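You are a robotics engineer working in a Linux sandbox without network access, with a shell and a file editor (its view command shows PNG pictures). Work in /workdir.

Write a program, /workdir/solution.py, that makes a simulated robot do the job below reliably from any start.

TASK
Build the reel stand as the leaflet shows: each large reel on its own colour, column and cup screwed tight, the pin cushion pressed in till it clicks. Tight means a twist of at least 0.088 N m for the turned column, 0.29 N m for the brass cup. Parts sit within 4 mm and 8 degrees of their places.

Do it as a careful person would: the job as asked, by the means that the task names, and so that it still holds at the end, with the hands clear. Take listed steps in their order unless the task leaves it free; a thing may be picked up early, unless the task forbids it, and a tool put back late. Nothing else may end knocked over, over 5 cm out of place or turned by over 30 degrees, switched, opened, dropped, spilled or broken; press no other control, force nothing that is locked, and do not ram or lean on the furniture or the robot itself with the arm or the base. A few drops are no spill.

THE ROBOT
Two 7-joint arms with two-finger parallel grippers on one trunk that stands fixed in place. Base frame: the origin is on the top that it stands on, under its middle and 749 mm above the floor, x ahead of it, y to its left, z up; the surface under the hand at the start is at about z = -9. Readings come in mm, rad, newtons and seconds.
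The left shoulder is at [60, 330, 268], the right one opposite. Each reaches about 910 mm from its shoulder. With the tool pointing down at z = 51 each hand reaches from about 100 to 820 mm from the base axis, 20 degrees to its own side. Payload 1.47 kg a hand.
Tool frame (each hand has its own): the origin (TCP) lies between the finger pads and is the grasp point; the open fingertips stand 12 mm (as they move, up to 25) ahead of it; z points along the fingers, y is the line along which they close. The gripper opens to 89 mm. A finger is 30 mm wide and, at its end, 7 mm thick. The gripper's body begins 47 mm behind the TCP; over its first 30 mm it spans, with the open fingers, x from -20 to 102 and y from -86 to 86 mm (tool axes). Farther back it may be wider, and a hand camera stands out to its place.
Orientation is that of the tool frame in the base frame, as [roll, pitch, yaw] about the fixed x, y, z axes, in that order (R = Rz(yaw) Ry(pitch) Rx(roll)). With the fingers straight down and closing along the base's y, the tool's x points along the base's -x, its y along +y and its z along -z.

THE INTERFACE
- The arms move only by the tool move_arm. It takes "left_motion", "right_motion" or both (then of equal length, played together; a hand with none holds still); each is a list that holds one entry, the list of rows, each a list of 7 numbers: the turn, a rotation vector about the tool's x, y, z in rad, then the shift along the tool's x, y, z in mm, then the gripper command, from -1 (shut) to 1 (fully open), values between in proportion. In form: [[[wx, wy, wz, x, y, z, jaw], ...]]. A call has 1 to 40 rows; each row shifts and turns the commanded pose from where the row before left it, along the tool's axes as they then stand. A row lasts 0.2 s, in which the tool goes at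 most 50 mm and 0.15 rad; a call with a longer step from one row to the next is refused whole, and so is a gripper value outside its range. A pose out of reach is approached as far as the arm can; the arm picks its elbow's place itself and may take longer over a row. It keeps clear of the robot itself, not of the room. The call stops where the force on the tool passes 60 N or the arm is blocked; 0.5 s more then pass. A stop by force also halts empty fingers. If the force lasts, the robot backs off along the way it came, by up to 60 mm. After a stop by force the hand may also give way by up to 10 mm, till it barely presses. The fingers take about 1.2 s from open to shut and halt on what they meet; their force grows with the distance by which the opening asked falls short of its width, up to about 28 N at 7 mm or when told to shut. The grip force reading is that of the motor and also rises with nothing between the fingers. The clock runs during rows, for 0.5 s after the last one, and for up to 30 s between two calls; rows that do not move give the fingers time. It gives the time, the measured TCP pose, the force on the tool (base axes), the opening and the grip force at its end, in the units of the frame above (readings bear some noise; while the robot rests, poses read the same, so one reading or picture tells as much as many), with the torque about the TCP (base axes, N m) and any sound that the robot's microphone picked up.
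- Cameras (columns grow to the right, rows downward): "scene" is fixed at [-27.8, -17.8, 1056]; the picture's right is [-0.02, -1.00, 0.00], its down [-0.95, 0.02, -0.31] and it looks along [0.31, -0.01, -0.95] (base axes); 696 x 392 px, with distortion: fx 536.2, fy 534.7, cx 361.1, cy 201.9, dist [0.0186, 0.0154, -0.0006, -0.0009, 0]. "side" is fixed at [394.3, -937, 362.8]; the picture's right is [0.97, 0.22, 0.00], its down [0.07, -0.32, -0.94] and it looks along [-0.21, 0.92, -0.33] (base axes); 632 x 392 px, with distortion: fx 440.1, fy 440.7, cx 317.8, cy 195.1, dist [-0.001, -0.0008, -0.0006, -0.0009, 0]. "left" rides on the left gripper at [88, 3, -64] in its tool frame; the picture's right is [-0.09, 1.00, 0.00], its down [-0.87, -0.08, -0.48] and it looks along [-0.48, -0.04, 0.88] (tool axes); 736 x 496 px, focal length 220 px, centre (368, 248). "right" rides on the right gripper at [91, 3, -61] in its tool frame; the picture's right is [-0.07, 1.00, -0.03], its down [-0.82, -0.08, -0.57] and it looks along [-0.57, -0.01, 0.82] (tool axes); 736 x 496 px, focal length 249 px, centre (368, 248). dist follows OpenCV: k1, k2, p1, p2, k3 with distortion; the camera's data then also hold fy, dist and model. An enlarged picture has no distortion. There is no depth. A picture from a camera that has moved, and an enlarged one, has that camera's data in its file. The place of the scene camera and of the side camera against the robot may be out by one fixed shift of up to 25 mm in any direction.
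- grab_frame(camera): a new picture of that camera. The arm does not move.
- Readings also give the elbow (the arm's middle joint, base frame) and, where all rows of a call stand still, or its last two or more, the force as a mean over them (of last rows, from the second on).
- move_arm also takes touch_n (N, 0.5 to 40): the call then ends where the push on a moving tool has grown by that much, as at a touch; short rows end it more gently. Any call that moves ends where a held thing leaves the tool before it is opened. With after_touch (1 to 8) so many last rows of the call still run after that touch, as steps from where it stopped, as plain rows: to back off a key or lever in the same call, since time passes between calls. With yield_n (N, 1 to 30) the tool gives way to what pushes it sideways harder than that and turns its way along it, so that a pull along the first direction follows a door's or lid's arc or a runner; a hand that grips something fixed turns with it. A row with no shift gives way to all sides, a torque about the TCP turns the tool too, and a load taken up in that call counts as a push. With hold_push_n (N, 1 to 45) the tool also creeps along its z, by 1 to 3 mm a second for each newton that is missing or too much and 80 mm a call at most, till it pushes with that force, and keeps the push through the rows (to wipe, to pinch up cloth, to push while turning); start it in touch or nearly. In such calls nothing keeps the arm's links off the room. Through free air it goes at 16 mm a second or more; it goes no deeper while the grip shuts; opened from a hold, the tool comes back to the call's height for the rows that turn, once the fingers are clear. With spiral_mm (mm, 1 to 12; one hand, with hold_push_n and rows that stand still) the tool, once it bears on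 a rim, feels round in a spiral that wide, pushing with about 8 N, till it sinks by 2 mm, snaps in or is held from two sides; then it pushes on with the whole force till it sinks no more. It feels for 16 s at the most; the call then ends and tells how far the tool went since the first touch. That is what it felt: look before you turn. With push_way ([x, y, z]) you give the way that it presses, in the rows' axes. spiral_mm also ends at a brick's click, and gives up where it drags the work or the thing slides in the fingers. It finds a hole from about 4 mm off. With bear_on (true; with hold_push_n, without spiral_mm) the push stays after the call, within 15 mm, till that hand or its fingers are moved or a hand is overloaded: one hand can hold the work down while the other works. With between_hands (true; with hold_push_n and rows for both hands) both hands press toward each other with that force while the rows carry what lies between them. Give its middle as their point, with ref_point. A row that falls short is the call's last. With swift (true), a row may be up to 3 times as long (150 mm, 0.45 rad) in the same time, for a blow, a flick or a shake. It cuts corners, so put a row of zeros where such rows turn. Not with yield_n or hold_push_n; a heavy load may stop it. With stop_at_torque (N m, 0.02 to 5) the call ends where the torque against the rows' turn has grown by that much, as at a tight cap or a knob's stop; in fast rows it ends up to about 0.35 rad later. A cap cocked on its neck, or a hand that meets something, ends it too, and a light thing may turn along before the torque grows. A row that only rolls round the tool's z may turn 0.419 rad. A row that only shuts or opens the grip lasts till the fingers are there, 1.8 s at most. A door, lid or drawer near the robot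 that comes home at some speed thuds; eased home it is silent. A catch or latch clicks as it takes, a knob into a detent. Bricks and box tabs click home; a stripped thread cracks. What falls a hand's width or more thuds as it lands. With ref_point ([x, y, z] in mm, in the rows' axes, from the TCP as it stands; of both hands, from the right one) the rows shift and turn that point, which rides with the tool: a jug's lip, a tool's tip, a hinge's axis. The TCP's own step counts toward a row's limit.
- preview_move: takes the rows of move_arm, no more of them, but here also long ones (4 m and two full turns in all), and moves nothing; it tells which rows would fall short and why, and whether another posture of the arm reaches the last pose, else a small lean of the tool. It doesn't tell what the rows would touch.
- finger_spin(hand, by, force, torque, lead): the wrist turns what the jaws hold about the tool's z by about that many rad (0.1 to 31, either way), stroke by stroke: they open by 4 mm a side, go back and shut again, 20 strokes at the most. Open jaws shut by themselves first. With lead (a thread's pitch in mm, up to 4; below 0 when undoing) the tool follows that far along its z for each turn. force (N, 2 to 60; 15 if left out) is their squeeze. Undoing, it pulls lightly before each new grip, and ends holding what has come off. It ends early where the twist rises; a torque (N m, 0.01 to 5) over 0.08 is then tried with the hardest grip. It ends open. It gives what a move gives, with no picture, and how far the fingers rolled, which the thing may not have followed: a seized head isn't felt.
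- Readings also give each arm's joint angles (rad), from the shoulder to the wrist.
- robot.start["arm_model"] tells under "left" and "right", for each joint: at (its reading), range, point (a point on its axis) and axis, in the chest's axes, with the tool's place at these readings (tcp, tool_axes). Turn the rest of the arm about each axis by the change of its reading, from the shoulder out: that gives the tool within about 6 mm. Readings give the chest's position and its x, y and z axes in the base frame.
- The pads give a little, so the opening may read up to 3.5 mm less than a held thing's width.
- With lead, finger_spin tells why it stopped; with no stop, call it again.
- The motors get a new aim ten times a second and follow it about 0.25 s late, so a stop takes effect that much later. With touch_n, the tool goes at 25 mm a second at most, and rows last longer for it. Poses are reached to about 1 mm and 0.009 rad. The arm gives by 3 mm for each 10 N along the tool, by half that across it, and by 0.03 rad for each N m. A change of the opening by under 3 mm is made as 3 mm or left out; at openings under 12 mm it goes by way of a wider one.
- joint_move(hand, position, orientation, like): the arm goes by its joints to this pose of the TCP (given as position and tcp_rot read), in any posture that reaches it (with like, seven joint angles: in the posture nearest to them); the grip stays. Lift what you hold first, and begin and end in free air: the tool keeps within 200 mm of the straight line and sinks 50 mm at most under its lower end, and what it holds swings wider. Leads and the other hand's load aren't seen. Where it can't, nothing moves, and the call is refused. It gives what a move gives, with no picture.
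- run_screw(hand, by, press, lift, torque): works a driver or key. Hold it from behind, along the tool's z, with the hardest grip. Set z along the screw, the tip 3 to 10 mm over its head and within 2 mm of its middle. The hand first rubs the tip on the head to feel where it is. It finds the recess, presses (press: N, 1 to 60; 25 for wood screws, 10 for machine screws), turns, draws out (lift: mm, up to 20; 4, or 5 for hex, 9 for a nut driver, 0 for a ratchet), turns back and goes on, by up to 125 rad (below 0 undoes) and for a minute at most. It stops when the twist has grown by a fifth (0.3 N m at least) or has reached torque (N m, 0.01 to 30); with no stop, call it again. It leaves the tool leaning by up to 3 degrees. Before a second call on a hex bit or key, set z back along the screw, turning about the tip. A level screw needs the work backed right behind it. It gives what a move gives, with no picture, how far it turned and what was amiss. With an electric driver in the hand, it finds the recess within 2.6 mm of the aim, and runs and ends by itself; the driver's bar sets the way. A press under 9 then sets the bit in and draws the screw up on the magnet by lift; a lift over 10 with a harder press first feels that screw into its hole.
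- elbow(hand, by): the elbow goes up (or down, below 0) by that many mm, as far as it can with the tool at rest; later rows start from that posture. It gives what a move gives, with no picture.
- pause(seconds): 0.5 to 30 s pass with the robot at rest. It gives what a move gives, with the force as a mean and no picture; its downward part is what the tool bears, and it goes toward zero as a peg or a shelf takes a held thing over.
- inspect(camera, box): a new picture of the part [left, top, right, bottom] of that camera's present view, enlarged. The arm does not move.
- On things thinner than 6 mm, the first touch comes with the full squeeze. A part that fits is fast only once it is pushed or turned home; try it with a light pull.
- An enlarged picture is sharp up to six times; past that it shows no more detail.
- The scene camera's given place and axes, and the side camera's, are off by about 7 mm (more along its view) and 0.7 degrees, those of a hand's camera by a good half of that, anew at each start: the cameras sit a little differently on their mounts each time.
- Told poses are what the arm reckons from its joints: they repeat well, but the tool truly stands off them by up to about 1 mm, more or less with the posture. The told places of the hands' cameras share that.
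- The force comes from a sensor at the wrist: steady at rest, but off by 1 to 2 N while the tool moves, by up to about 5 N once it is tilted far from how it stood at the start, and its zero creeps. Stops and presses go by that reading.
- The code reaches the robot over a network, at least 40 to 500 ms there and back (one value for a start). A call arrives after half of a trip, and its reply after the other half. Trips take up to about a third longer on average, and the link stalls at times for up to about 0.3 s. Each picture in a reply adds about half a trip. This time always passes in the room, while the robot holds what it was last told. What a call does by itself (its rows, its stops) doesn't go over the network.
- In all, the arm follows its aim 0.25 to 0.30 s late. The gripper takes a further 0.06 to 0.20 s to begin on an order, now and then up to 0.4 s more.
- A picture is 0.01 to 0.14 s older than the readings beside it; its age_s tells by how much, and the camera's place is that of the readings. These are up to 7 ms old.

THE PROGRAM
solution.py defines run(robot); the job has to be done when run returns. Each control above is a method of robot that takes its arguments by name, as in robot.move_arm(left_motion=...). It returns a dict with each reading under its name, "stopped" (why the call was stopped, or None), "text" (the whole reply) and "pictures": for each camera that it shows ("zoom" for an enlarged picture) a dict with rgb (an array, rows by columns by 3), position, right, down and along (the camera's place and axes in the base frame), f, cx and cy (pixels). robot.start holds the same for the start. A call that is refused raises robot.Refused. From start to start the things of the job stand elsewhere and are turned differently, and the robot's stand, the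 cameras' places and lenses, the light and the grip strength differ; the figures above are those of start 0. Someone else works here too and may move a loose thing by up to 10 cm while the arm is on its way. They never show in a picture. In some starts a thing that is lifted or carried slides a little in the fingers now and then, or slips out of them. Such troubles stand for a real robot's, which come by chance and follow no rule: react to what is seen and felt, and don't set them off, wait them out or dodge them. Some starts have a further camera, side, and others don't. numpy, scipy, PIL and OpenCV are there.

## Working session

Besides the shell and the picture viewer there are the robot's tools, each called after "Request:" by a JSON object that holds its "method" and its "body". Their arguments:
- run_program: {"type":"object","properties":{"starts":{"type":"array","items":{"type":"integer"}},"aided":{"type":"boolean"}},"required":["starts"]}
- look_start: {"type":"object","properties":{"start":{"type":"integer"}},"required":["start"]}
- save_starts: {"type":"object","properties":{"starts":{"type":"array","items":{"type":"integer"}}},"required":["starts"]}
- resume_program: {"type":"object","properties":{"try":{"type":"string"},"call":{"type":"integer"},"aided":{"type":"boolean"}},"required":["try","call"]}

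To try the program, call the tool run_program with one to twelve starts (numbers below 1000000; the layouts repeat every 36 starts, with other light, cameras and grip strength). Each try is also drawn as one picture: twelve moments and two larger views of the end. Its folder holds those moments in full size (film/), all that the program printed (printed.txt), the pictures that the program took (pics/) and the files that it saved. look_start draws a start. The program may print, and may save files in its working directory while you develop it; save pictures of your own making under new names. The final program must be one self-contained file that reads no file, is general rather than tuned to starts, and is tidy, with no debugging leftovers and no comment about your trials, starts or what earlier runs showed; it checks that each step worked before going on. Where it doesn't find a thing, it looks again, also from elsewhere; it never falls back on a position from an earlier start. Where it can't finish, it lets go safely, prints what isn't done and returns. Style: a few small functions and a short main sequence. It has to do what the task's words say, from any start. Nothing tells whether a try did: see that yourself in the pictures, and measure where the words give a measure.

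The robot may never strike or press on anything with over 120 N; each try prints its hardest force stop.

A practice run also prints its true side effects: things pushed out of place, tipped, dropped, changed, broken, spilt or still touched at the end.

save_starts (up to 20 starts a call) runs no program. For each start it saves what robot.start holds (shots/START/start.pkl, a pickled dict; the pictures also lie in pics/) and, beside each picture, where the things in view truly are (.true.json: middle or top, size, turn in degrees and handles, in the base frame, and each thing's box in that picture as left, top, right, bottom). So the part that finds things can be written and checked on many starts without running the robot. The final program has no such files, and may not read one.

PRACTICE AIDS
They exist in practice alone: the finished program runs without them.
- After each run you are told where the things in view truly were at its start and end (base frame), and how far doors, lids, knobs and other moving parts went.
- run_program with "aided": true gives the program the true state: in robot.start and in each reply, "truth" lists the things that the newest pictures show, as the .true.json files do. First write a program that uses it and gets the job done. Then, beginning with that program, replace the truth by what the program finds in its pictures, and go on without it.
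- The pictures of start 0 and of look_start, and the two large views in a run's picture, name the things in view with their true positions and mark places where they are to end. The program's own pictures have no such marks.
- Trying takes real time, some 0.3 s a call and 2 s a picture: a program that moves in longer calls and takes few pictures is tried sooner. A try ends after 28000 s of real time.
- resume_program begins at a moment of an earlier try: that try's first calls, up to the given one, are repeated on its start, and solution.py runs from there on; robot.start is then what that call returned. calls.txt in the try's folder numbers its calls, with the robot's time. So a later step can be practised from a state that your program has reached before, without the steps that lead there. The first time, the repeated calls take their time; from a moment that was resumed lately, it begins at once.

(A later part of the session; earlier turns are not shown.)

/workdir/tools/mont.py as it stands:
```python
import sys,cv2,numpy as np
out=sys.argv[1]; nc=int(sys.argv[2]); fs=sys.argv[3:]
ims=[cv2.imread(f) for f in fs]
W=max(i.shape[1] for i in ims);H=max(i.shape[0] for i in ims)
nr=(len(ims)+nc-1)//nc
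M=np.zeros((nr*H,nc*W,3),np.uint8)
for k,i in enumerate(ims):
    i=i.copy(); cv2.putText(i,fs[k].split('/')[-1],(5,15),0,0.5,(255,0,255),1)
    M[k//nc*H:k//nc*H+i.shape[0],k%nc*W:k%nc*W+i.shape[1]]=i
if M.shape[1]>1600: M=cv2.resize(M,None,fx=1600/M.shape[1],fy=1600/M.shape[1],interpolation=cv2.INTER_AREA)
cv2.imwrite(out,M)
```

Request:
{"method": "run_program", "body": {"starts": [108,109,110,111,112,113,114,115,116,117,118,119], "aided": true}}

```text
start 108: the program ran to its end; ended at 97 s after 62 calls; force stops 0; side effects: none; picture: runs/013_start108/film.png
truly, at the start (base frame, mm): reel stand base middle [267.0, 66.0, 20.0], turned -102.0 degrees; large red reel middle [193.0, -293.0, 15.0], turned 153.0 degrees; large yellow reel middle [274.0, 371.0, 15.0], turned -127.0 degrees; large green reel middle [458.0, -32.0, 15.0], turned 118.0 degrees; large blue reel middle [489.0, 334.0, 15.0], turned -112.0 degrees; large pink reel middle [503.0, 236.0, 15.0], turned 177.0 degrees; upper tier middle [201.0, -156.0, 6.0], turned -28.0 degrees; brass pin middle [367.0, 344.0, 20.0], turned -17.0 degrees; small white reel middle [387.0, -348.0, 7.0], turned 5.0 degrees; brass pin middle [348.0, 311.0, 20.0], turned -24.0 degrees; small white reel middle [452.0, 103.0, 7.0], turned 27.0 degrees; brass pin middle [328.0, 278.0, 20.0], turned -147.0 degrees; small white reel middle [261.0, -395.0, 7.0], turned -173.0 degrees; brass pin middle [308.0, 245.0, 20.0], turned -73.0 degrees; small white reel middle [455.0, 18.0, 7.0], turned -172.0 degrees; turned column middle [404.0, -227.0, 7.0], turned -83.0 degrees
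truly, at the end (base frame, mm): reel stand base middle [267.0, 66.0, 20.0], turned -102.0 degrees; large red reel middle [193.0, -293.0, 15.0], turned 153.0 degrees; large yellow reel middle [274.0, 371.0, 15.0], turned -127.0 degrees; large green reel middle [458.0, -32.0, 15.0], turned 118.0 degrees; large blue reel middle [489.0, 334.0, 15.0], turned -112.0 degrees; large pink reel middle [503.0, 236.0, 15.0], turned 177.0 degrees; upper tier middle [201.0, -156.0, 6.0], turned -28.0 degrees; brass pin middle [367.0, 344.0, 20.0], turned -17.0 degrees; small white reel middle [387.0, -348.0, 7.0], turned 5.0 degrees; brass pin middle [348.0, 311.0, 20.0], turned -24.0 degrees; small white reel middle [452.0, 103.0, 7.0], turned 27.0 degrees; brass pin middle [328.0, 278.0, 20.0], turned -147.0 degrees; small white reel middle [261.0, -395.0, 7.0], turned -173.0 degrees; brass pin middle [308.0, 245.0, 20.0], turned -73.0 degrees; small white reel middle [455.0, 18.0, 7.0], turned -172.0 degrees; turned column middle [404.0, -227.0, 7.0], turned -83.0 degrees
touch t 53.7 p [243.3, 47.3, 34.8] r [-3.141, 0.0, -0.908] F [-0.8, 0.6, 3.7] T [0.04, 0.02, 0.0] o 0.0 22.3 q [0.705, -0.012, 0.293, 2.728, 0.009, 0.426, 0.084] ["left joints allow a turn about the tool's z of: [3.142, -2.967]"]
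touch t 56.0 p [243.3, 47.3, 34.8] r [-3.141, 0.0, -0.908] F [-2.2, 2.4, 10.1] T [0.14, 0.14, 0.03] o 0.0 22.2 q [0.705, -0.012, 0.293, 2.728, 0.009, 0.426, 0.084] ["left joints allow a turn about the tool's z of: [3.142, -2.967]"]
touch t 88.1 p [292.7, 52.4, 34.9] r [3.141, 0.0, 1.087] F [-1.5, -2.2, 5.2] T [0.02, 0.0, 0.01] o 0.0 22.8 q [0.927, 0.274, 0.094, 2.33, -0.051, 0.539, -0.026] ["right joints allow a turn about the tool's z of: [3.84, -3.665]"]
touch t 90.3 p [292.7, 52.3, 34.9] r [3.142, -0.002, 1.088] F [-3.0, -4.5, 10.1] T [0.03, 0.0, 0.0] o 0.0 22.7 q [0.927, 0.274, 0.094, 2.332, -0.049, 0.538, -0.028] ["right joints allow a turn about the tool's z of: [3.84, -3.665]"]
real 111.64027404785156 96.5

start 109: the program ran to its end; ended at 97 s after 62 calls; force stops 0; side effects: none; picture: runs/013_start109/film.png
truly, at the start (base frame, mm): reel stand base middle [262.0, 64.0, 26.0], turned -85.0 degrees; large red reel middle [309.0, 188.0, 21.0], turned 174.0 degrees; large yellow reel middle [429.0, 146.0, 21.0], turned 77.0 degrees; large green reel middle [215.0, 270.0, 21.0], turned -167.0 degrees; large blue reel middle [234.0, -312.0, 21.0], turned 30.0 degrees; large pink reel middle [415.0, -208.0, 21.0], turned -103.0 degrees; upper tier middle [222.0, -111.0, 13.0], turned 107.0 degrees; brass pin middle [356.0, -130.0, 26.0], turned 123.0 degrees; small white reel middle [300.0, 319.0, 14.0], turned -141.0 degrees; brass pin middle [353.0, -166.0, 26.0], turned 51.0 degrees; small white reel middle [333.0, -312.0, 14.0], turned 2.0 degrees; brass pin middle [349.0, -202.0, 26.0], turned -52.0 degrees; small white reel middle [132.0, 9.0, 14.0], turned 16.0 degrees; brass pin middle [346.0, -237.0, 26.0], turned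 -83.0 degrees; small white reel middle [125.0, 208.0, 14.0], turned 73.0 degrees; turned column middle [409.0, 7.0, 14.0], turned 49.0 degrees
truly, at the end (base frame, mm): reel stand base middle [262.0, 64.0, 26.0], turned -85.0 degrees; large red reel middle [309.0, 188.0, 21.0], turned 174.0 degrees; large yellow reel middle [429.0, 146.0, 21.0], turned 77.0 degrees; large green reel middle [215.0, 270.0, 21.0], turned -167.0 degrees; large blue reel middle [234.0, -312.0, 21.0], turned 30.0 degrees; large pink reel middle [415.0, -208.0, 21.0], turned -103.0 degrees; upper tier middle [222.0, -111.0, 13.0], turned 107.0 degrees; brass pin middle [356.0, -130.0, 26.0], turned 123.0 degrees; small white reel middle [300.0, 319.0, 14.0], turned -141.0 degrees; brass pin middle [353.0, -166.0, 26.0], turned 51.0 degrees; small white reel middle [333.0, -312.0, 14.0], turned 2.0 degrees; brass pin middle [349.0, -202.0, 26.0], turned -52.0 degrees; small white reel middle [132.0, 9.0, 14.0], turned 16.0 degrees; brass pin middle [346.0, -237.0, 26.0], turned -83.0 degrees; small white reel middle [125.0, 208.0, 14.0], turned 73.0 degrees; turned column middle [409.0, 7.0, 14.0], turned 49.0 degrees
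touch t 52.9 p [237.6, 46.4, 40.8] r [-3.14, 0.0, -0.92] F [-0.7, 0.8, 3.4] T [0.06, 0.05, 0.01] o 0.0 22.5 q [0.682, -0.044, 0.337, 2.735, 0.028, 0.449, 0.072] ["left joints allow a turn about the tool's z of: [3.142, -2.967]"]
touch t 55.1 p [237.6, 46.4, 40.8] r [-3.14, 0.0, -0.92] F [-2.1, 2.9, 9.1] T [0.09, 0.08, 0.0] o 0.0 21.9 q [0.681, -0.042, 0.337, 2.735, 0.028, 0.449, 0.073] ["left joints allow a turn about the tool's z of: [3.142, -2.967]"]
touch t 88.7 p [288.4, 50.0, 40.8] r [3.14, 0.0, 1.097] F [-0.6, -1.4, 3.3] T [0.08, 0.01, 0.01] o 0.0 22.1 q [1.059, 0.246, -0.03, 2.346, 0.009, 0.55, -0.075] ["right joints allow a turn about the tool's z of: [3.84, -3.665]"]
touch t 91.0 p [288.4, 50.0, 40.7] r [3.14, 0.0, 1.097] F [-2.6, -4.3, 10.4] T [0.0, 0.03, 0.01] o 0.0 21.6 q [1.059, 0.248, -0.028, 2.346, 0.009, 0.55, -0.075] ["right joints allow a turn about the tool's z of: [3.84, -3.665]"]
real 110.66344618797302 96.7

start 110: the program ran to its end; ended at 102 s after 62 calls; force stops 0; side effects: none; picture: runs/013_start110/film.png
truly, at the start (base frame, mm): reel stand base middle [377.0, 119.0, 24.0], turned -167.0 degrees; large red reel middle [232.0, -324.0, 19.0], turned -26.0 degrees; large yellow reel middle [253.0, 253.0, 19.0], turned 17.0 degrees; large green reel middle [215.0, 575.0, 19.0], turned 105.0 degrees; large blue reel middle [382.0, -208.0, 19.0], turned 113.0 degrees; large pink reel middle [199.0, 42.0, 19.0], turned -16.0 degrees; upper tier middle [231.0, -99.0, 12.0], turned -127.0 degrees; brass pin middle [393.0, -22.0, 24.0], turned -32.0 degrees; small white reel middle [335.0, -23.0, 13.0], turned 134.0 degrees; brass pin middle [395.0, -57.0, 24.0], turned -139.0 degrees; small white reel middle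 [194.0, 161.0, 13.0], turned 140.0 degrees; brass pin middle [397.0, -91.0, 24.0], turned 10.0 degrees; small white reel middle [342.0, -178.0, 13.0], turned -15.0 degrees; brass pin middle [398.0, -126.0, 24.0], turned -36.0 degrees; small white reel middle [229.0, 427.0, 13.0], turned 141.0 degrees; turned column middle [360.0, 306.0, 13.0], turned -143.0 degrees
truly, at the end (base frame, mm): reel stand base middle [377.0, 119.0, 24.0], turned -167.0 degrees; large red reel middle [232.0, -324.0, 19.0], turned -26.0 degrees; large yellow reel middle [253.0, 253.0, 19.0], turned 17.0 degrees; large green reel middle [215.0, 575.0, 19.0], turned 105.0 degrees; large blue reel middle [382.0, -208.0, 19.0], turned 113.0 degrees; large pink reel middle [199.0, 42.0, 19.0], turned -16.0 degrees; upper tier middle [231.0, -99.0, 12.0], turned -127.0 degrees; brass pin middle [393.0, -22.0, 24.0], turned -32.0 degrees; small white reel middle [335.0, -23.0, 13.0], turned 134.0 degrees; brass pin middle [395.0, -57.0, 24.0], turned -139.0 degrees; small white reel middle [194.0, 161.0, 13.0], turned 140.0 degrees; brass pin middle [397.0, -91.0, 24.0], turned 10.0 degrees; small white reel middle [342.0, -178.0, 13.0], turned -15.0 degrees; brass pin middle [398.0, -126.0, 24.0], turned -36.0 degrees; small white reel middle [229.0, 427.0, 13.0], turned 141.0 degrees; turned column middle [360.0, 306.0, 13.0], turned -143.0 degrees
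touch t 54.6 p [360.0, 94.1, 39.6] r [-3.14, 0.0, -0.588] F [-0.6, 0.4, 3.5] T [0.03, 0.09, 0.02] o 0.0 22.0 q [0.391, 0.096, 0.269, 2.571, -0.058, 0.48, 0.12] ["left joints allow a turn about the tool's z of: [3.84, -2.967]"]
touch t 57.0 p [360.0, 94.1, 39.6] r [-3.14, 0.0, -0.588] F [-2.6, 1.8, 8.6] T [0.07, 0.13, 0.01] o 0.0 21.7 q [0.389, 0.096, 0.269, 2.571, -0.058, 0.48, 0.122] ["left joints allow a turn about the tool's z of: [3.84, -2.967]"]
touch t 92.3 p [401.9, 101.5, 40.1] r [3.14, 0.0, 0.962] F [-0.4, -0.8, 3.2] T [-0.05, 0.08, 0.0] o 0.0 22.3 q [0.932, 0.524, -0.033, 1.906, 0.023, 0.714, -0.075] ["right joints allow a turn about the tool's z of: [3.665, -3.665]"]
touch t 94.6 p [402.0, 101.5, 40.1] r [3.14, 0.0, 0.962] F [-3.6, -4.4, 11.0] T [-0.12, 0.1, 0.02] o 0.0 21.9 q [0.932, 0.524, -0.033, 1.904, 0.023, 0.714, -0.075] ["right joints allow a turn about the tool's z of: [3.665, -3.665]"]
real 114.04431176185608 101.9

start 111: the program ran to its end; ended at 95 s after 62 calls; force stops 0; side effects: none; picture: runs/013_start111/film.png
truly, at the start (base frame, mm): reel stand base middle [309.0, -6.0, 18.0], turned -93.0 degrees; large red reel middle [467.0, -102.0, 13.0], turned 49.0 degrees; large yellow reel middle [150.0, 39.0, 13.0], turned 128.0 degrees; large green reel middle [402.0, -413.0, 13.0], turned -14.0 degrees; large blue reel middle [234.0, 221.0, 13.0], turned -176.0 degrees; large pink reel middle [466.0, 58.0, 13.0], turned -23.0 degrees; upper tier middle [229.0, -303.0, 5.0], turned -4.0 degrees; brass pin middle [279.0, 259.0, 18.0], turned -32.0 degrees; small white reel middle [333.0, -155.0, 6.0], turned -128.0 degrees; brass pin middle [291.0, 293.0, 18.0], turned 141.0 degrees; small white reel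 middle [265.0, 148.0, 6.0], turned 137.0 degrees; brass pin middle [304.0, 327.0, 18.0], turned 147.0 degrees; small white reel middle [451.0, -44.0, 6.0], turned 27.0 degrees; brass pin middle [316.0, 361.0, 18.0], turned -136.0 degrees; small white reel middle [414.0, -308.0, 6.0], turned -154.0 degrees; turned column middle [406.0, -183.0, 6.0], turned 80.0 degrees
truly, at the end (base frame, mm): reel stand base middle [309.0, -6.0, 18.0], turned -93.0 degrees; large red reel middle [467.0, -102.0, 13.0], turned 49.0 degrees; large yellow reel middle [150.0, 39.0, 13.0], turned 128.0 degrees; large green reel middle [402.0, -413.0, 13.0], turned -14.0 degrees; large blue reel middle [234.0, 221.0, 13.0], turned -176.0 degrees; large pink reel middle [466.0, 58.0, 13.0], turned -23.0 degrees; upper tier middle [229.0, -303.0, 5.0], turned -4.0 degrees; brass pin middle [279.0, 259.0, 18.0], turned -32.0 degrees; small white reel middle [333.0, -155.0, 6.0], turned -128.0 degrees; brass pin middle [291.0, 293.0, 18.0], turned 141.0 degrees; small white reel middle [265.0, 148.0, 6.0], turned 137.0 degrees; brass pin middle [304.0, 327.0, 18.0], turned 147.0 degrees; small white reel middle [451.0, -44.0, 6.0], turned 27.0 degrees; brass pin middle [316.0, 361.0, 18.0], turned -136.0 degrees; small white reel middle [414.0, -308.0, 6.0], turned -154.0 degrees; turned column middle [406.0, -183.0, 6.0], turned 80.0 degrees
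touch t 53.3 p [285.2, -24.2, 33.0] r [3.138, 0.0, -0.932] F [0.2, -1.0, 3.9] T [0.12, 0.01, 0.0] o 0.0 22.7 q [0.808, 0.213, 0.187, 2.435, -0.075, 0.497, 0.127] ["left joints allow a turn about the tool's z of: [3.84, -3.142]"]
touch t 55.4 p [285.2, -24.2, 33.0] r [3.14, 0.0, -0.93] F [-1.7, 2.2, 11.2] T [0.24, 0.09, -0.01] o 0.0 23.0 q [0.81, 0.213, 0.187, 2.435, -0.079, 0.499, 0.129] ["left joints allow a turn about the tool's z of: [3.84, -3.142]"]
touch t 86.7 p [332.5, -24.1, 33.3] r [-3.138, -0.002, 0.923] F [-0.7, -1.0, 3.0] T [-0.02, 0.05, -0.01] o 0.0 22.5 q [0.789, 0.183, 0.051, 2.473, -0.01, 0.485, -0.075] ["right joints allow a turn about the tool's z of: [3.84, -3.142]"]
touch t 88.9 p [332.5, -24.1, 33.3] r [-3.138, 0.0, 0.923] F [-2.5, -2.9, 9.6] T [-0.17, 0.14, -0.01] o 0.0 22.6 q [0.789, 0.185, 0.051, 2.471, -0.012, 0.487, -0.073] ["right joints allow a turn about the tool's z of: [3.84, -3.142]"]
real 111.45384240150452 95.0

start 112: the program ran to its end; ended at 118 s after 62 calls; force stops 0; side effects: none; picture: runs/013_start112/film.png
truly, at the start (base frame, mm): reel stand base middle [182.0, 133.0, 23.0], turned 154.0 degrees; large red reel middle [72.0, -71.0, 18.0], turned 32.0 degrees; large yellow reel middle [151.0, 518.0, 18.0], turned 35.0 degrees; large green reel middle [386.0, -205.0, 18.0], turned 32.0 degrees; large blue reel middle [121.0, -123.0, 18.0], turned 95.0 degrees; large pink reel middle [446.0, 376.0, 18.0], turned 145.0 degrees; upper tier middle [308.0, -117.0, 9.0], turned -82.0 degrees; brass pin middle [241.0, 451.0, 23.0], turned 50.0 degrees; small white reel middle [345.0, 190.0, 10.0], turned -152.0 degrees; brass pin middle [235.0, 415.0, 23.0], turned 82.0 degrees; small white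 reel middle [92.0, 251.0, 10.0], turned -77.0 degrees; brass pin middle [228.0, 379.0, 23.0], turned -73.0 degrees; small white reel middle [360.0, 61.0, 10.0], turned 10.0 degrees; brass pin middle [222.0, 343.0, 23.0], turned -156.0 degrees; small white reel middle [258.0, -209.0, 10.0], turned -100.0 degrees; turned column middle [417.0, -96.0, 10.0], turned -87.0 degrees
truly, at the end (base frame, mm): reel stand base middle [182.0, 133.0, 23.0], turned 154.0 degrees; large red reel middle [72.0, -71.0, 18.0], turned 32.0 degrees; large yellow reel middle [151.0, 518.0, 18.0], turned 35.0 degrees; large green reel middle [386.0, -205.0, 18.0], turned 32.0 degrees; large blue reel middle [121.0, -123.0, 18.0], turned 95.0 degrees; large pink reel middle [446.0, 376.0, 18.0], turned 145.0 degrees; upper tier middle [308.0, -117.0, 9.0], turned -82.0 degrees; brass pin middle [241.0, 451.0, 23.0], turned 50.0 degrees; small white reel middle [345.0, 190.0, 10.0], turned -152.0 degrees; brass pin middle [235.0, 415.0, 23.0], turned 82.0 degrees; small white reel middle [92.0, 251.0, 10.0], turned -77.0 degrees; brass pin middle [228.0, 379.0, 23.0], turned -73.0 degrees; small white reel middle [360.0, 61.0, 10.0], turned 10.0 degrees; brass pin middle [222.0, 343.0, 23.0], turned -156.0 degrees; small white reel middle [258.0, -209.0, 10.0], turned -100.0 degrees; turned column middle [417.0, -96.0, 10.0], turned -87.0 degrees
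touch t 64.6 p [157.1, 116.8, 38.1] r [3.14, 0.0, -1.016] F [-0.9, 1.7, 4.0] T [-0.04, -0.09, 0.0] o 0.0 23.1 q [0.827, -0.403, 0.443, 3.061, 0.379, 0.476, -0.119] ["left joints allow a turn about the tool's z of: [4.014, -1.222]"]
touch t 67.1 p [157.1, 116.7, 38.1] r [3.14, 0.0, -1.016] F [-2.7, 5.0, 11.8] T [-0.05, -0.13, 0.0] o 0.0 23.2 q [0.827, -0.403, 0.443, 3.061, 0.379, 0.476, -0.117] ["left joints allow a turn about the tool's z of: [4.014, -1.222]"]
touch t 107.0 p [210.4, 125.2, 38.0] r [-3.14, 0.002, 1.314] F [-0.6, -1.4, 3.2] T [0.0, -0.02, 0.0] o 0.0 17.6 q [1.196, 0.346, 0.056, 2.204, -0.03, 0.593, -0.042] ["right joints allow a turn about the tool's z of: [3.665, -3.665]"]
touch t 109.4 p [210.3, 125.2, 37.9] r [-3.14, 0.0, 1.314] F [-2.0, -5.1, 9.6] T [-0.01, -0.08, 0.0] o 0.0 18.0 q [1.196, 0.346, 0.056, 2.206, -0.031, 0.592, -0.04] ["right joints allow a turn about the tool's z of: [3.665, -3.665]"]
real 120.70843935012817 117.6

start 113: the program ran to its end; ended at 90 s after 62 calls; force stops 0; side effects: none; picture: runs/013_start113/film.png
truly, at the start (base frame, mm): reel stand base middle [284.0, 55.0, 24.0], turned -78.0 degrees; large red reel middle [423.0, -414.0, 19.0], turned -33.0 degrees; large yellow reel middle [370.0, 192.0, 19.0], turned 117.0 degrees; large green reel middle [354.0, 363.0, 19.0], turned 94.0 degrees; large blue reel middle [256.0, 199.0, 19.0], turned 40.0 degrees; large pink reel middle [432.0, 165.0, 19.0], turned -80.0 degrees; upper tier middle [129.0, -184.0, 11.0], turned 77.0 degrees; brass pin middle [333.0, -155.0, 24.0], turned -178.0 degrees; small white reel middle [90.0, 178.0, 12.0], turned 38.0 degrees; brass pin middle [361.0, -178.0, 24.0], turned 72.0 degrees; small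 white reel middle [285.0, -110.0, 12.0], turned 170.0 degrees; brass pin middle [388.0, -201.0, 24.0], turned 168.0 degrees; small white reel middle [457.0, -353.0, 12.0], turned -176.0 degrees; brass pin middle [416.0, -224.0, 24.0], turned -139.0 degrees; small white reel middle [184.0, -410.0, 12.0], turned -167.0 degrees; turned column middle [332.0, 269.0, 12.0], turned -112.0 degrees
truly, at the end (base frame, mm): reel stand base middle [284.0, 55.0, 24.0], turned -78.0 degrees; large red reel middle [423.0, -414.0, 19.0], turned -33.0 degrees; large yellow reel middle [370.0, 192.0, 19.0], turned 117.0 degrees; large green reel middle [354.0, 363.0, 19.0], turned 94.0 degrees; large blue reel middle [256.0, 199.0, 19.0], turned 40.0 degrees; large pink reel middle [432.0, 165.0, 19.0], turned -80.0 degrees; upper tier middle [129.0, -184.0, 11.0], turned 77.0 degrees; brass pin middle [333.0, -155.0, 24.0], turned -178.0 degrees; small white reel middle [90.0, 178.0, 12.0], turned 38.0 degrees; brass pin middle [361.0, -178.0, 24.0], turned 72.0 degrees; small white reel middle [285.0, -110.0, 12.0], turned 170.0 degrees; brass pin middle [388.0, -201.0, 24.0], turned 168.0 degrees; small white reel middle [457.0, -353.0, 12.0], turned -176.0 degrees; brass pin middle [416.0, -224.0, 24.0], turned -139.0 degrees; small white reel middle [184.0, -410.0, 12.0], turned -167.0 degrees; turned column middle [332.0, 269.0, 12.0], turned -112.0 degrees
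touch t 49.8 p [260.0, 35.8, 39.5] r [-3.14, 0.0, -0.887] F [-0.6, 0.5, 3.2] T [0.06, 0.05, -0.01] o 0.0 21.8 q [0.654, 0.026, 0.316, 2.662, -0.021, 0.457, 0.101] ["left joints allow a turn about the tool's z of: [3.142, -2.967]"]
touch t 52.0 p [260.0, 35.8, 39.5] r [-3.14, 0.002, -0.887] F [-2.6, 3.6, 9.8] T [-0.04, 0.03, -0.03] o 0.0 23.1 q [0.654, 0.026, 0.318, 2.662, -0.021, 0.457, 0.101] ["left joints allow a turn about the tool's z of: [3.142, -2.967]"]
touch t 82.7 p [308.9, 39.9, 39.5] r [-3.141, -0.002, 1.047] F [-0.7, -1.0, 4.5] T [0.01, 0.01, -0.01] o 0.0 23.3 q [0.972, 0.257, 0.005, 2.337, -0.002, 0.546, -0.068] ["right joints allow a turn about the tool's z of: [3.84, -3.665]"]
touch t 84.9 p [308.9, 39.9, 39.5] r [-3.141, -0.002, 1.047] F [-2.0, -2.8, 8.7] T [-0.08, 0.07, 0.01] o 0.0 22.7 q [0.972, 0.257, 0.005, 2.337, -0.002, 0.546, -0.068] ["right joints allow a turn about the tool's z of: [3.84, -3.665]"]
real 108.53375267982483 90.4

start 114: the program ran to its end; ended at 107 s after 62 calls; force stops 1, the hardest at 75 N; side effects: none; picture: runs/013_start114/film.png
truly, at the start (base frame, mm): reel stand base middle [302.0, 23.0, 21.0], turned -74.0 degrees; large red reel middle [186.0, -314.0, 16.0], turned -90.0 degrees; large yellow reel middle [359.0, -343.0, 16.0], turned 164.0 degrees; large green reel middle [340.0, -131.0, 16.0], turned 12.0 degrees; large blue reel middle [473.0, -8.0, 16.0], turned -128.0 degrees; large pink reel middle [275.0, 192.0, 16.0], turned 103.0 degrees; upper tier middle [191.0, -161.0, 7.0], turned 150.0 degrees; brass pin middle [393.0, 414.0, 21.0], turned -71.0 degrees; small white reel middle [452.0, 354.0, 8.0], turned -167.0 degrees; brass pin middle [357.0, 406.0, 21.0],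 turned -14.0 degrees; small white reel middle [125.0, 221.0, 8.0], turned -8.0 degrees; brass pin middle [321.0, 398.0, 21.0], turned 127.0 degrees; small white reel middle [448.0, -333.0, 8.0], turned -80.0 degrees; brass pin middle [285.0, 389.0, 21.0], turned 156.0 degrees; small white reel middle [184.0, 183.0, 8.0], turned -81.0 degrees; turned column middle [380.0, -188.0, 8.0], turned 86.0 degrees
truly, at the end (base frame, mm): reel stand base middle [326.0, 68.0, 21.0], turned -75.0 degrees; large red reel middle [186.0, -314.0, 16.0], turned -90.0 degrees; large yellow reel middle [359.0, -343.0, 16.0], turned 164.0 degrees; large green reel middle [340.0, -131.0, 16.0], turned 12.0 degrees; large blue reel middle [473.0, -8.0, 16.0], turned -128.0 degrees; large pink reel middle [275.0, 192.0, 16.0], turned 103.0 degrees; upper tier middle [191.0, -161.0, 7.0], turned 150.0 degrees; brass pin middle [393.0, 414.0, 21.0], turned -71.0 degrees; small white reel middle [452.0, 354.0, 8.0], turned -167.0 degrees; brass pin middle [357.0, 406.0, 21.0], turned -14.0 degrees; small white reel middle [125.0, 221.0, 8.0], turned -8.0 degrees; brass pin middle [321.0, 398.0, 21.0], turned 127.0 degrees; small white reel middle [448.0, -333.0, 8.0], turned -80.0 degrees; brass pin middle [285.0, 389.0, 21.0], turned 156.0 degrees; small white reel middle [184.0, 183.0, 8.0], turned -81.0 degrees; turned column middle [380.0, -188.0, 8.0], turned 86.0 degrees
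touch t 58.8 p [278.0, 4.7, 35.7] r [3.142, 0.002, -0.902] F [-1.0, 1.3, 3.3] T [-0.02, -0.04, 0.0] o 0.0 22.7 q [0.719, 0.136, 0.253, 2.534, -0.072, 0.478, 0.131] ["left joints allow a turn about the tool's z of: [3.84, -2.967]"]
touch t 61.3 p [278.0, 4.7, 35.7] r [3.142, 0.002, -0.902] F [-3.4, 4.6, 11.3] T [-0.02, -0.08, 0.01] o 0.0 21.8 q [0.719, 0.136, 0.253, 2.536, -0.073, 0.476, 0.133] ["left joints allow a turn about the tool's z of: [3.84, -2.967]"]
STOP stopped in row 4 (right hand): the force on the tool passed its limit at 75 N (the readings are from after the stop); the commanded pose is now the measured one
touch t 97.4 p [325.4, 7.1, 72.9] r [-3.14, 0.004, 0.975] F [-0.3, 0.5, -0.1] T [-0.07, -0.02, 0.01] o 0.0 0.6 q [0.848, 0.131, 0.054, 2.384, -0.01, 0.632, -0.065] ["right joints allow a turn about the tool's z of: [3.142, -2.967]"]
touch t 99.9 p [325.9, 6.8, 72.9] r [-3.14, 0.004, 0.975] F [-3.3, -3.0, 9.5] T [-0.09, 0.16, 0.02] o 0.0 0.2 q [0.846, 0.131, 0.056, 2.382, -0.01, 0.632, -0.066] ["right joints allow a turn about the tool's z of: [3.142, -2.967]"]
real 116.31042981147766 106.5

start 115: the program ran to its end; ended at 95 s after 62 calls; force stops 0; side effects: none; picture: runs/013_start115/film.png
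truly, at the start (base frame, mm): reel stand base middle [314.0, -106.0, 26.0], turned -95.0 degrees; large red reel middle [513.0, 142.0, 21.0], turned 47.0 degrees; large yellow reel middle [177.0, 58.0, 21.0], turned -59.0 degrees; large green reel middle [429.0, -510.0, 21.0], turned 71.0 degrees; large blue reel middle [367.0, -439.0, 21.0], turned 159.0 degrees; large pink reel middle [449.0, 18.0, 21.0], turned -13.0 degrees; upper tier middle [143.0, -165.0, 13.0], turned 49.0 degrees; brass pin middle [374.0, -258.0, 26.0], turned 75.0 degrees; small white reel middle [383.0, -210.0, 14.0], turned 173.0 degrees; brass pin middle [375.0, -294.0, 26.0], turned 128.0 degrees; small white reel middle [344.0, -504.0, 14.0], turned 73.0 degrees; brass pin middle [376.0, -329.0, 26.0], turned 74.0 degrees; small white reel middle [369.0, 254.0, 14.0], turned -102.0 degrees; brass pin middle [377.0, -365.0, 26.0], turned -45.0 degrees; small white reel middle [76.0, 126.0, 14.0], turned 98.0 degrees; turned column middle [349.0, 32.0, 14.0], turned 117.0 degrees
truly, at the end (base frame, mm): reel stand base middle [314.0, -106.0, 26.0], turned -95.0 degrees; large red reel middle [513.0, 142.0, 21.0], turned 47.0 degrees; large yellow reel middle [177.0, 58.0, 21.0], turned -59.0 degrees; large green reel middle [429.0, -510.0, 21.0], turned 71.0 degrees; large blue reel middle [367.0, -439.0, 21.0], turned 159.0 degrees; large pink reel middle [449.0, 18.0, 21.0], turned -13.0 degrees; upper tier middle [143.0, -165.0, 13.0], turned 49.0 degrees; brass pin middle [374.0, -258.0, 26.0], turned 75.0 degrees; small white reel middle [383.0, -210.0, 14.0], turned 173.0 degrees; brass pin middle [375.0, -294.0, 26.0], turned 128.0 degrees; small white reel middle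 [344.0, -504.0, 14.0], turned 73.0 degrees; brass pin middle [376.0, -329.0, 26.0], turned 74.0 degrees; small white reel middle [369.0, 254.0, 14.0], turned -102.0 degrees; brass pin middle [377.0, -365.0, 26.0], turned -45.0 degrees; small white reel middle [76.0, 126.0, 14.0], turned 98.0 degrees; turned column middle [349.0, 32.0, 14.0], turned 117.0 degrees
touch t 52.4 p [287.0, -121.6, 41.5] r [3.14, 0.0, -1.04] F [-0.3, 0.5, 2.5] T [0.08, 0.02, 0.0] o 0.0 23.1 q [0.824, 0.419, 0.286, 2.098, -0.187, 0.648, 0.195] ["left joints allow a turn about the tool's z of: [3.84, -3.665]"]
touch t 54.6 p [286.9, -121.6, 41.5] r [3.14, 0.0, -1.04] F [-2.7, 5.6, 11.6] T [0.04, -0.04, 0.04] o 0.0 22.4 q [0.826, 0.419, 0.284, 2.098, -0.188, 0.649, 0.197] ["left joints allow a turn about the tool's z of: [3.84, -3.665]"]
touch t 87.0 p [333.9, -129.3, 41.4] r [-3.14, 0.0, 0.728] F [-0.6, -0.7, 3.4] T [0.0, -0.01, -0.01] o 0.0 19.6 q [0.829, -0.03, -0.199, 2.717, -0.01, 0.452, -0.087] ["right joints allow a turn about the tool's z of: [3.142, -2.967]"]
touch t 89.2 p [333.8, -129.3, 41.4] r [3.142, 0.0, 0.726] F [-2.4, -1.9, 8.8] T [-0.16, 0.13, -0.01] o 0.0 20.3 q [0.827, -0.03, -0.197, 2.717, -0.012, 0.452, -0.086] ["right joints allow a turn about the tool's z of: [3.142, -2.967]"]
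real 110.27322483062744 95.3

start 116: the program ran to its end; ended at 102 s after 62 calls; force stops 0; side effects: none; picture: runs/013_start116/film.png
truly, at the start (base frame, mm): reel stand base middle [308.0, -30.0, 25.0], turned -83.0 degrees; large red reel middle [173.0, 374.0, 20.0], turned 31.0 degrees; large yellow reel middle [411.0, 156.0, 20.0], turned -65.0 degrees; large green reel middle [461.0, 1.0, 20.0], turned 176.0 degrees; large blue reel middle [574.0, -304.0, 20.0], turned 60.0 degrees; large pink reel middle [344.0, 263.0, 20.0], turned 130.0 degrees; upper tier middle [245.0, -231.0, 12.0], turned -60.0 degrees; brass pin middle [447.0, -86.0, 25.0], turned -32.0 degrees; small white reel middle [387.0, -210.0, 13.0], turned -138.0 degrees; brass pin middle [451.0, -121.0, 25.0], turned -55.0 degrees; small white reel middle [225.0, 264.0, 13.0], turned 69.0 degrees; brass pin middle [455.0, -156.0, 25.0], turned 1.0 degrees; small white reel middle [424.0, 109.0, 13.0], turned 45.0 degrees; brass pin middle [459.0, -191.0, 25.0], turned 110.0 degrees; small white reel middle [380.0, -318.0, 13.0], turned 126.0 degrees; turned column middle [244.0, 124.0, 13.0], turned -36.0 degrees
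truly, at the end (base frame, mm): reel stand base middle [308.0, -30.0, 25.0], turned -83.0 degrees; large red reel middle [173.0, 374.0, 20.0], turned 31.0 degrees; large yellow reel middle [411.0, 156.0, 20.0], turned -65.0 degrees; large green reel middle [461.0, 1.0, 20.0], turned 176.0 degrees; large blue reel middle [574.0, -304.0, 20.0], turned 60.0 degrees; large pink reel middle [344.0, 263.0, 20.0], turned 130.0 degrees; upper tier middle [245.0, -231.0, 12.0], turned -60.0 degrees; brass pin middle [447.0, -86.0, 25.0], turned -32.0 degrees; small white reel middle [387.0, -210.0, 13.0], turned -138.0 degrees; brass pin middle [451.0, -121.0, 25.0], turned -55.0 degrees; small white reel middle [225.0, 264.0, 13.0], turned 69.0 degrees; brass pin middle [455.0, -156.0, 25.0], turned 1.0 degrees; small white reel middle [424.0, 109.0, 13.0], turned 45.0 degrees; brass pin middle [459.0, -191.0, 25.0], turned 110.0 degrees; small white reel middle [380.0, -318.0, 13.0], turned 126.0 degrees; turned column middle [244.0, 124.0, 13.0], turned -36.0 degrees
touch t 58.1 p [283.6, -47.1, 40.2] r [3.141, 0.0, -0.965] F [-0.5, 1.0, 3.4] T [0.06, 0.07, -0.02] o 0.0 20.7 q [0.719, 0.25, 0.309, 2.361, -0.143, 0.546, 0.175] ["left joints allow a turn about the tool's z of: [3.84, -3.665]"]
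touch t 60.4 p [283.6, -47.1, 40.2] r [3.141, 0.0, -0.965] F [-1.8, 2.9, 8.3] T [0.09, 0.08, -0.01] o 0.0 21.4 q [0.717, 0.25, 0.309, 2.361, -0.143, 0.548, 0.175] ["left joints allow a turn about the tool's z of: [3.84, -3.665]"]
touch t 94.2 p [332.0, -49.2, 41.2] r [3.14, -0.003, 0.878] F [-0.8, -1.4, 3.4] T [0.05, 0.01, 0.01] o 0.0 22.5 q [0.946, 0.112, -0.141, 2.539, 0.03, 0.487, -0.098] ["right joints allow a turn about the tool's z of: [3.84, -2.967]"]
touch t 96.5 p [332.1, -49.2, 41.2] r [3.14, -0.003, 0.878] F [-2.3, -3.1, 9.8] T [-0.1, 0.16, 0.01] o 0.0 22.8 q [0.944, 0.112, -0.14, 2.539, 0.031, 0.487, -0.099] ["right joints allow a turn about the tool's z of: [3.84, -2.967]"]
real 122.49161338806152 102.3

start 117: the program ran to its end; ended at 111 s after 62 calls; force stops 0; side effects: none; picture: runs/013_start117/film.png
truly, at the start (base frame, mm): reel stand base middle [258.0, 39.0, 23.0], turned -95.0 degrees; large red reel middle [142.0, 193.0, 18.0], turned 3.0 degrees; large yellow reel middle [471.0, -257.0, 18.0], turned -64.0 degrees; large green reel middle [133.0, -77.0, 18.0], turned 156.0 degrees; large blue reel middle [398.0, 24.0, 18.0], turned -142.0 degrees; large pink reel middle [171.0, -273.0, 18.0], turned -106.0 degrees; upper tier middle [309.0, -137.0, 11.0], turned -10.0 degrees; brass pin middle [431.0, -22.0, 23.0], turned 176.0 degrees; small white reel middle [403.0, 252.0, 12.0], turned -149.0 degrees; brass pin middle [423.0, -55.0, 23.0], turned 97.0 degrees; small white reel middle [356.0, 199.0, 12.0], turned -39.0 degrees; brass pin middle [416.0, -89.0, 23.0], turned 19.0 degrees; small white reel middle [245.0, 338.0, 12.0], turned 125.0 degrees; brass pin middle [409.0, -122.0, 23.0], turned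 101.0 degrees; small white reel middle [362.0, -393.0, 12.0], turned 156.0 degrees; turned column middle [268.0, 193.0, 12.0], turned -67.0 degrees
truly, at the end (base frame, mm): reel stand base middle [258.0, 39.0, 23.0], turned -95.0 degrees; large red reel middle [142.0, 193.0, 18.0], turned 3.0 degrees; large yellow reel middle [471.0, -257.0, 18.0], turned -64.0 degrees; large green reel middle [133.0, -77.0, 18.0], turned 156.0 degrees; large blue reel middle [398.0, 24.0, 18.0], turned -142.0 degrees; large pink reel middle [171.0, -273.0, 18.0], turned -106.0 degrees; upper tier middle [309.0, -137.0, 11.0], turned -10.0 degrees; brass pin middle [431.0, -22.0, 23.0], turned 176.0 degrees; small white reel middle [403.0, 252.0, 12.0], turned -149.0 degrees; brass pin middle [423.0, -55.0, 23.0], turned 97.0 degrees; small white reel middle [356.0, 199.0, 12.0], turned -39.0 degrees; brass pin middle [416.0, -89.0, 23.0], turned 19.0 degrees; small white reel middle [245.0, 338.0, 12.0], turned 125.0 degrees; brass pin middle [409.0, -122.0, 23.0], turned 101.0 degrees; small white reel middle [362.0, -393.0, 12.0], turned 156.0 degrees; turned column middle [268.0, 193.0, 12.0], turned -67.0 degrees
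touch t 63.5 p [234.2, 22.3, 38.3] r [-3.14, 0.002, -0.976] F [-1.0, 1.2, 3.2] T [-0.03, -0.04, 0.02] o 0.0 21.6 q [0.771, 0.023, 0.283, 2.667, -0.017, 0.454, 0.093] ["left joints allow a turn about the tool's z of: [3.142, -2.967]"]
touch t 66.0 p [234.2, 22.3, 38.3] r [-3.14, 0.002, -0.976] F [-2.9, 4.5, 11.6] T [0.01, 0.02, 0.02] o 0.0 22.0 q [0.77, 0.024, 0.283, 2.667, -0.017, 0.454, 0.094] ["left joints allow a turn about the tool's z of: [3.142, -2.967]"]
touch t 102.2 p [284.5, 24.7, 38.5] r [3.141, 0.005, 1.077] F [-0.6, -1.6, 3.6] T [0.06, -0.01, 0.01] o 0.0 22.6 q [1.014, 0.195, -0.007, 2.429, 0.003, 0.522, -0.072] ["right joints allow a turn about the tool's z of: [3.84, -3.142]"]
touch t 104.6 p [284.5, 24.7, 38.4] r [3.141, 0.004, 1.077] F [-2.5, -4.8, 10.8] T [0.1, 0.0, 0.01] o 0.0 21.8 q [1.012, 0.194, -0.005, 2.431, 0.003, 0.518, -0.072] ["right joints allow a turn about the tool's z of: [3.84, -3.142]"]
real 117.79088068008423 110.8

start 118: the program ran to its end; ended at 109 s after 62 calls; force stops 0; side effects: none; picture: runs/013_start118/film.png
truly, at the start (base frame, mm): reel stand base middle [314.0, 69.0, 23.0], turned -17.0 degrees; large red reel middle [343.0, -238.0, 18.0], turned -180.0 degrees; large yellow reel middle [219.0, 333.0, 18.0], turned 83.0 degrees; large green reel middle [392.0, 483.0, 18.0], turned 167.0 degrees; large blue reel middle [449.0, 205.0, 18.0], turned 58.0 degrees; large pink reel middle [526.0, -275.0, 18.0], turned -43.0 degrees; upper tier middle [297.0, -153.0, 10.0], turned -102.0 degrees; brass pin middle [445.0, -98.0, 23.0], turned -42.0 degrees; small white reel middle [458.0, -54.0, 11.0], turned -50.0 degrees; brass pin middle [434.0, -131.0, 23.0], turned 153.0 degrees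; small white reel middle [274.0, 286.0, 11.0], turned -46.0 degrees; brass pin middle [423.0, -163.0, 23.0], turned -30.0 degrees; small white reel middle [528.0, 202.0, 11.0], turned 157.0 degrees; brass pin middle [412.0, -196.0, 23.0], turned 178.0 degrees; small white reel middle [344.0, -326.0, 11.0], turned -91.0 degrees; turned column middle [163.0, 147.0, 11.0], turned 95.0 degrees
truly, at the end (base frame, mm): reel stand base middle [314.0, 69.0, 23.0], turned -17.0 degrees; large red reel middle [343.0, -238.0, 18.0], turned -180.0 degrees; large yellow reel middle [219.0, 333.0, 18.0], turned 83.0 degrees; large green reel middle [392.0, 483.0, 18.0], turned 167.0 degrees; large blue reel middle [449.0, 205.0, 18.0], turned 58.0 degrees; large pink reel middle [526.0, -275.0, 18.0], turned -43.0 degrees; upper tier middle [297.0, -153.0, 10.0], turned -102.0 degrees; brass pin middle [445.0, -98.0, 23.0], turned -42.0 degrees; small white reel middle [458.0, -54.0, 11.0], turned -50.0 degrees; brass pin middle [434.0, -131.0, 23.0], turned 153.0 degrees; small white reel middle [274.0, 286.0, 11.0], turned -46.0 degrees; brass pin middle [423.0, -163.0, 23.0], turned -30.0 degrees; small white reel middle [528.0, 202.0, 11.0], turned 157.0 degrees; brass pin middle [412.0, -196.0, 23.0], turned 178.0 degrees; small white reel middle [344.0, -326.0, 11.0], turned -91.0 degrees; turned column middle [163.0, 147.0, 11.0], turned 95.0 degrees
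touch t 61.2 p [292.1, 47.7, 38.5] r [3.139, 0.002, -0.799] F [-0.9, 0.6, 3.4] T [0.0, -0.02, 0.01] o 0.0 17.9 q [0.618, 0.056, 0.26, 2.627, -0.028, 0.464, 0.103] ["left joints allow a turn about the tool's z of: [3.142, -2.967]"]
touch t 63.6 p [292.1, 47.7, 38.4] r [3.141, 0.002, -0.799] F [-2.7, 2.4, 8.8] T [0.01, -0.04, 0.01] o 0.0 17.0 q [0.618, 0.056, 0.26, 2.628, -0.03, 0.461, 0.105] ["left joints allow a turn about the tool's z of: [3.142, -2.967]"]
touch t 100.6 p [338.9, 52.8, 37.8] r [3.141, 0.002, 1.01] F [-0.6, -1.4, 3.2] T [0.0, 0.02, -0.01] o 0.0 23.0 q [1.018, 0.332, -0.075, 2.227, 0.045, 0.585, -0.103] ["right joints allow a turn about the tool's z of: [3.84, -3.665]"]
touch t 103.0 p [338.9, 52.8, 37.8] r [3.141, 0.002, 1.01] F [-2.1, -3.2, 9.1] T [-0.21, 0.13, -0.01] o 0.0 22.6 q [1.018, 0.332, -0.075, 2.227, 0.045, 0.585, -0.101] ["right joints allow a turn about the tool's z of: [3.84, -3.665]"]
real 123.57633972167969 109.3

start 119: the program ran to its end; ended at 103 s after 62 calls; force stops 0; side effects: none; picture: runs/013_start119/film.png
truly, at the start (base frame, mm): reel stand base middle [304.0, 24.0, 16.0], turned -119.0 degrees; large red reel middle [574.0, -301.0, 11.0], turned 62.0 degrees; large yellow reel middle [421.0, -357.0, 11.0], turned 160.0 degrees; large green reel middle [243.0, -368.0, 11.0], turned -103.0 degrees; large blue reel middle [500.0, -198.0, 11.0], turned -158.0 degrees; large pink reel middle [158.0, 214.0, 11.0], turned 39.0 degrees; upper tier middle [293.0, -253.0, 4.0], turned -132.0 degrees; brass pin middle [412.0, -140.0, 16.0], turned 94.0 degrees; small white reel middle [455.0, -50.0, 4.0], turned -176.0 degrees; brass pin middle [412.0, -174.0, 16.0], turned -5.0 degrees;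 small white reel middle [303.0, 301.0, 4.0], turned -149.0 degrees; brass pin middle [413.0, -208.0, 16.0], turned 40.0 degrees; small white reel middle [447.0, -298.0, 4.0], turned 143.0 degrees; brass pin middle [413.0, -243.0, 16.0], turned 160.0 degrees; small white reel middle [329.0, 248.0, 4.0], turned 31.0 degrees; turned column middle [133.0, -19.0, 4.0], turned 163.0 degrees
truly, at the end (base frame, mm): reel stand base middle [304.0, 24.0, 16.0], turned -119.0 degrees; large red reel middle [574.0, -301.0, 11.0], turned 62.0 degrees; large yellow reel middle [421.0, -357.0, 11.0], turned 160.0 degrees; large green reel middle [243.0, -368.0, 11.0], turned -103.0 degrees; large blue reel middle [500.0, -198.0, 11.0], turned -158.0 degrees; large pink reel middle [158.0, 214.0, 11.0], turned 39.0 degrees; upper tier middle [293.0, -253.0, 4.0], turned -132.0 degrees; brass pin middle [412.0, -140.0, 16.0], turned 94.0 degrees; small white reel middle [455.0, -50.0, 4.0], turned -176.0 degrees; brass pin middle [412.0, -174.0, 16.0], turned -5.0 degrees; small white reel middle [303.0, 301.0, 4.0], turned -149.0 degrees; brass pin middle [413.0, -208.0, 16.0], turned 40.0 degrees; small white reel middle [447.0, -298.0, 4.0], turned 143.0 degrees; brass pin middle [413.0, -243.0, 16.0], turned 160.0 degrees; small white reel middle [329.0, 248.0, 4.0], turned 31.0 degrees; turned column middle [133.0, -19.0, 4.0], turned 163.0 degrees
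touch t 58.0 p [279.4, 5.7, 31.1] r [3.138, 0.004, -0.892] F [-0.8, 1.2, 3.4] T [0.0, 0.0, 0.01] o 0.0 21.7 q [0.717, 0.15, 0.248, 2.534, -0.075, 0.466, 0.138] ["left joints allow a turn about the tool's z of: [3.84, -2.967]"]
touch t 60.3 p [279.4, 5.7, 31.1] r [3.14, 0.004, -0.892] F [-2.1, 3.1, 8.6] T [0.05, 0.05, 0.02] o 0.0 21.9 q [0.717, 0.15, 0.248, 2.534, -0.075, 0.466, 0.138] ["left joints allow a turn about the tool's z of: [3.84, -2.967]"]
touch t 94.3 p [329.2, 6.2, 30.9] r [3.137, 0.002, 0.965] F [-0.8, -1.1, 3.2] T [-0.05, 0.05, 0.0] o 0.0 22.3 q [0.894, 0.243, 0.003, 2.393, -0.01, 0.506, -0.059] ["right joints allow a turn about the tool's z of: [3.84, -3.665]"]
touch t 96.6 p [329.2, 6.3, 30.9] r [3.137, 0.002, 0.965] F [-2.9, -3.6, 10.4] T [-0.13, 0.11, 0.0] o 0.0 22.3 q [0.892, 0.243, 0.003, 2.393, -0.01, 0.508, -0.059] ["right joints allow a turn about the tool's z of: [3.84, -3.665]"]
real 113.39073133468628 103.3
```

```bash
cd /workdir; ls runs/013_start108 runs/013_start114/film; python3 - <<'E'
import pickle,cv2,numpy as np,glob,os
D=pickle.load(open('runs/013_start114/data.pkl','rb'))
print([k for k in D['truth'] if 'base' in k[0]])
fs=[]
for i in (8,9,10,11):
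    f=f'/tmp/c_{i}.png'; cv2.imwrite(f,D['cal'][i]['rgb'][:,:,::-1]); fs.append(f)
for i in range(8):
    f=f'/tmp/s_{i}.png'; cv2.imwrite(f,D['survey'][i]['rgb'][:,:,::-1]); fs.append(f)
os.system('python3 tools/mont.py /tmp/m1.png 4 '+' '.join(fs))
for r in sorted(glob.glob('runs/013*')):
    D=pickle.load(open(r+'/data.pkl','rb'))
    print(r[-3:],[(t['name'][:9],[int(v) for v in t['centre']],[int(v) for v in t['size']],t['yaw']) for t in D['truth'].values() if not any(k in t['name'] for k in('reel','brass pin','tier','column'))])
E
sed -n 48,58p runs/013_start114/calls.txt | cut -c1-200
```

```text
runs/013_start108:
calls.txt
data.pkl
film
film.png
pics
printed.txt
solution.py

runs/013_start114/film:
00_0s.png
01_11s.png
02_17s.png
03_30s.png
04_37s.png
05_54s.png
06_61s.png
07_73s.png
08_79s.png
09_94s.png
10_100s.png
11_107s.png
[('reel stand base', (302.0, 23.0, 21.0))]
108 []
109 []
110 []
111 []
112 []
113 []
114 []
115 []
116 []
117 []
118 []
119 []
48 75.0 s move_arm
49 75.3 s inspect
50 79.5 s move_arm
51 79.7 s inspect
52 83.7 s move_arm
53 84.0 s inspect
54 88.0 s move_arm
55 88.2 s inspect
56 92.3 s move_arm
57 94.2 s move_arm
58 97.4 s move_arm
```

View /tmp/m1.png

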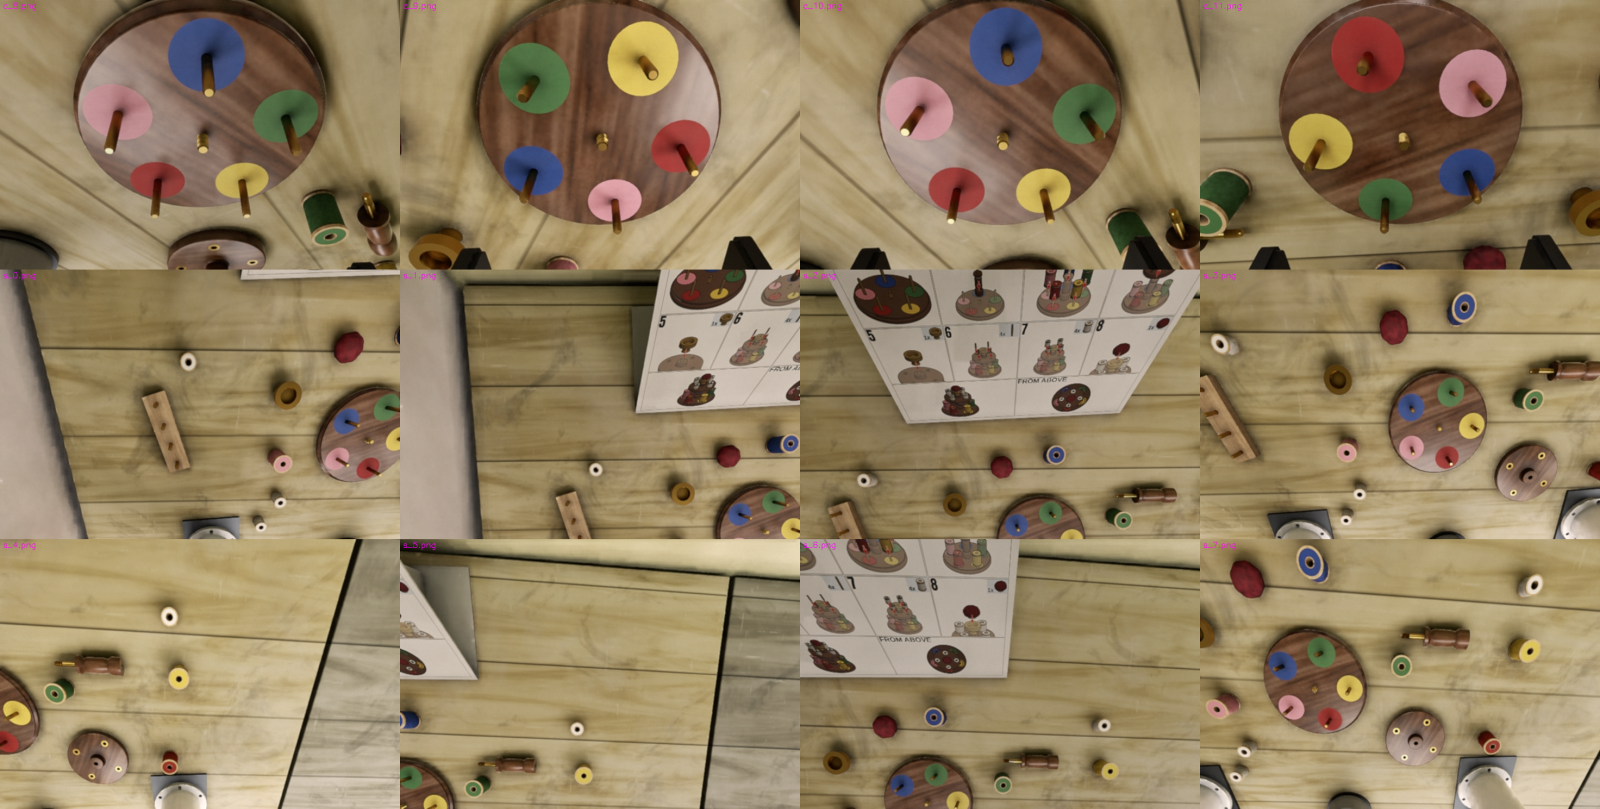

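```bash
cd /workdir; python3 - <<'E'
import pickle,cv2,numpy as np,glob,os
fs=['runs/013_start114/film/08_79s.png','runs/013_start114/film/09_94s.png','runs/013_start114/film/10_100s.png']
os.system('python3 tools/mont.py /tmp/m2.png 3 '+' '.join(fs))
fs=[]
for r in sorted(glob.glob('runs/013*')):
    D=pickle.load(open(r+'/data.pkl','rb'))
    f=f'/tmp/l_{r[-3:]}.png'; cv2.imwrite(f,D['survey'][2]['rgb'][:340,:,::-1]); fs.append(f)
os.system('python3 tools/mont.py /tmp/m1.png 3 '+' '.join(fs))
E
```

```text
(no output)
```

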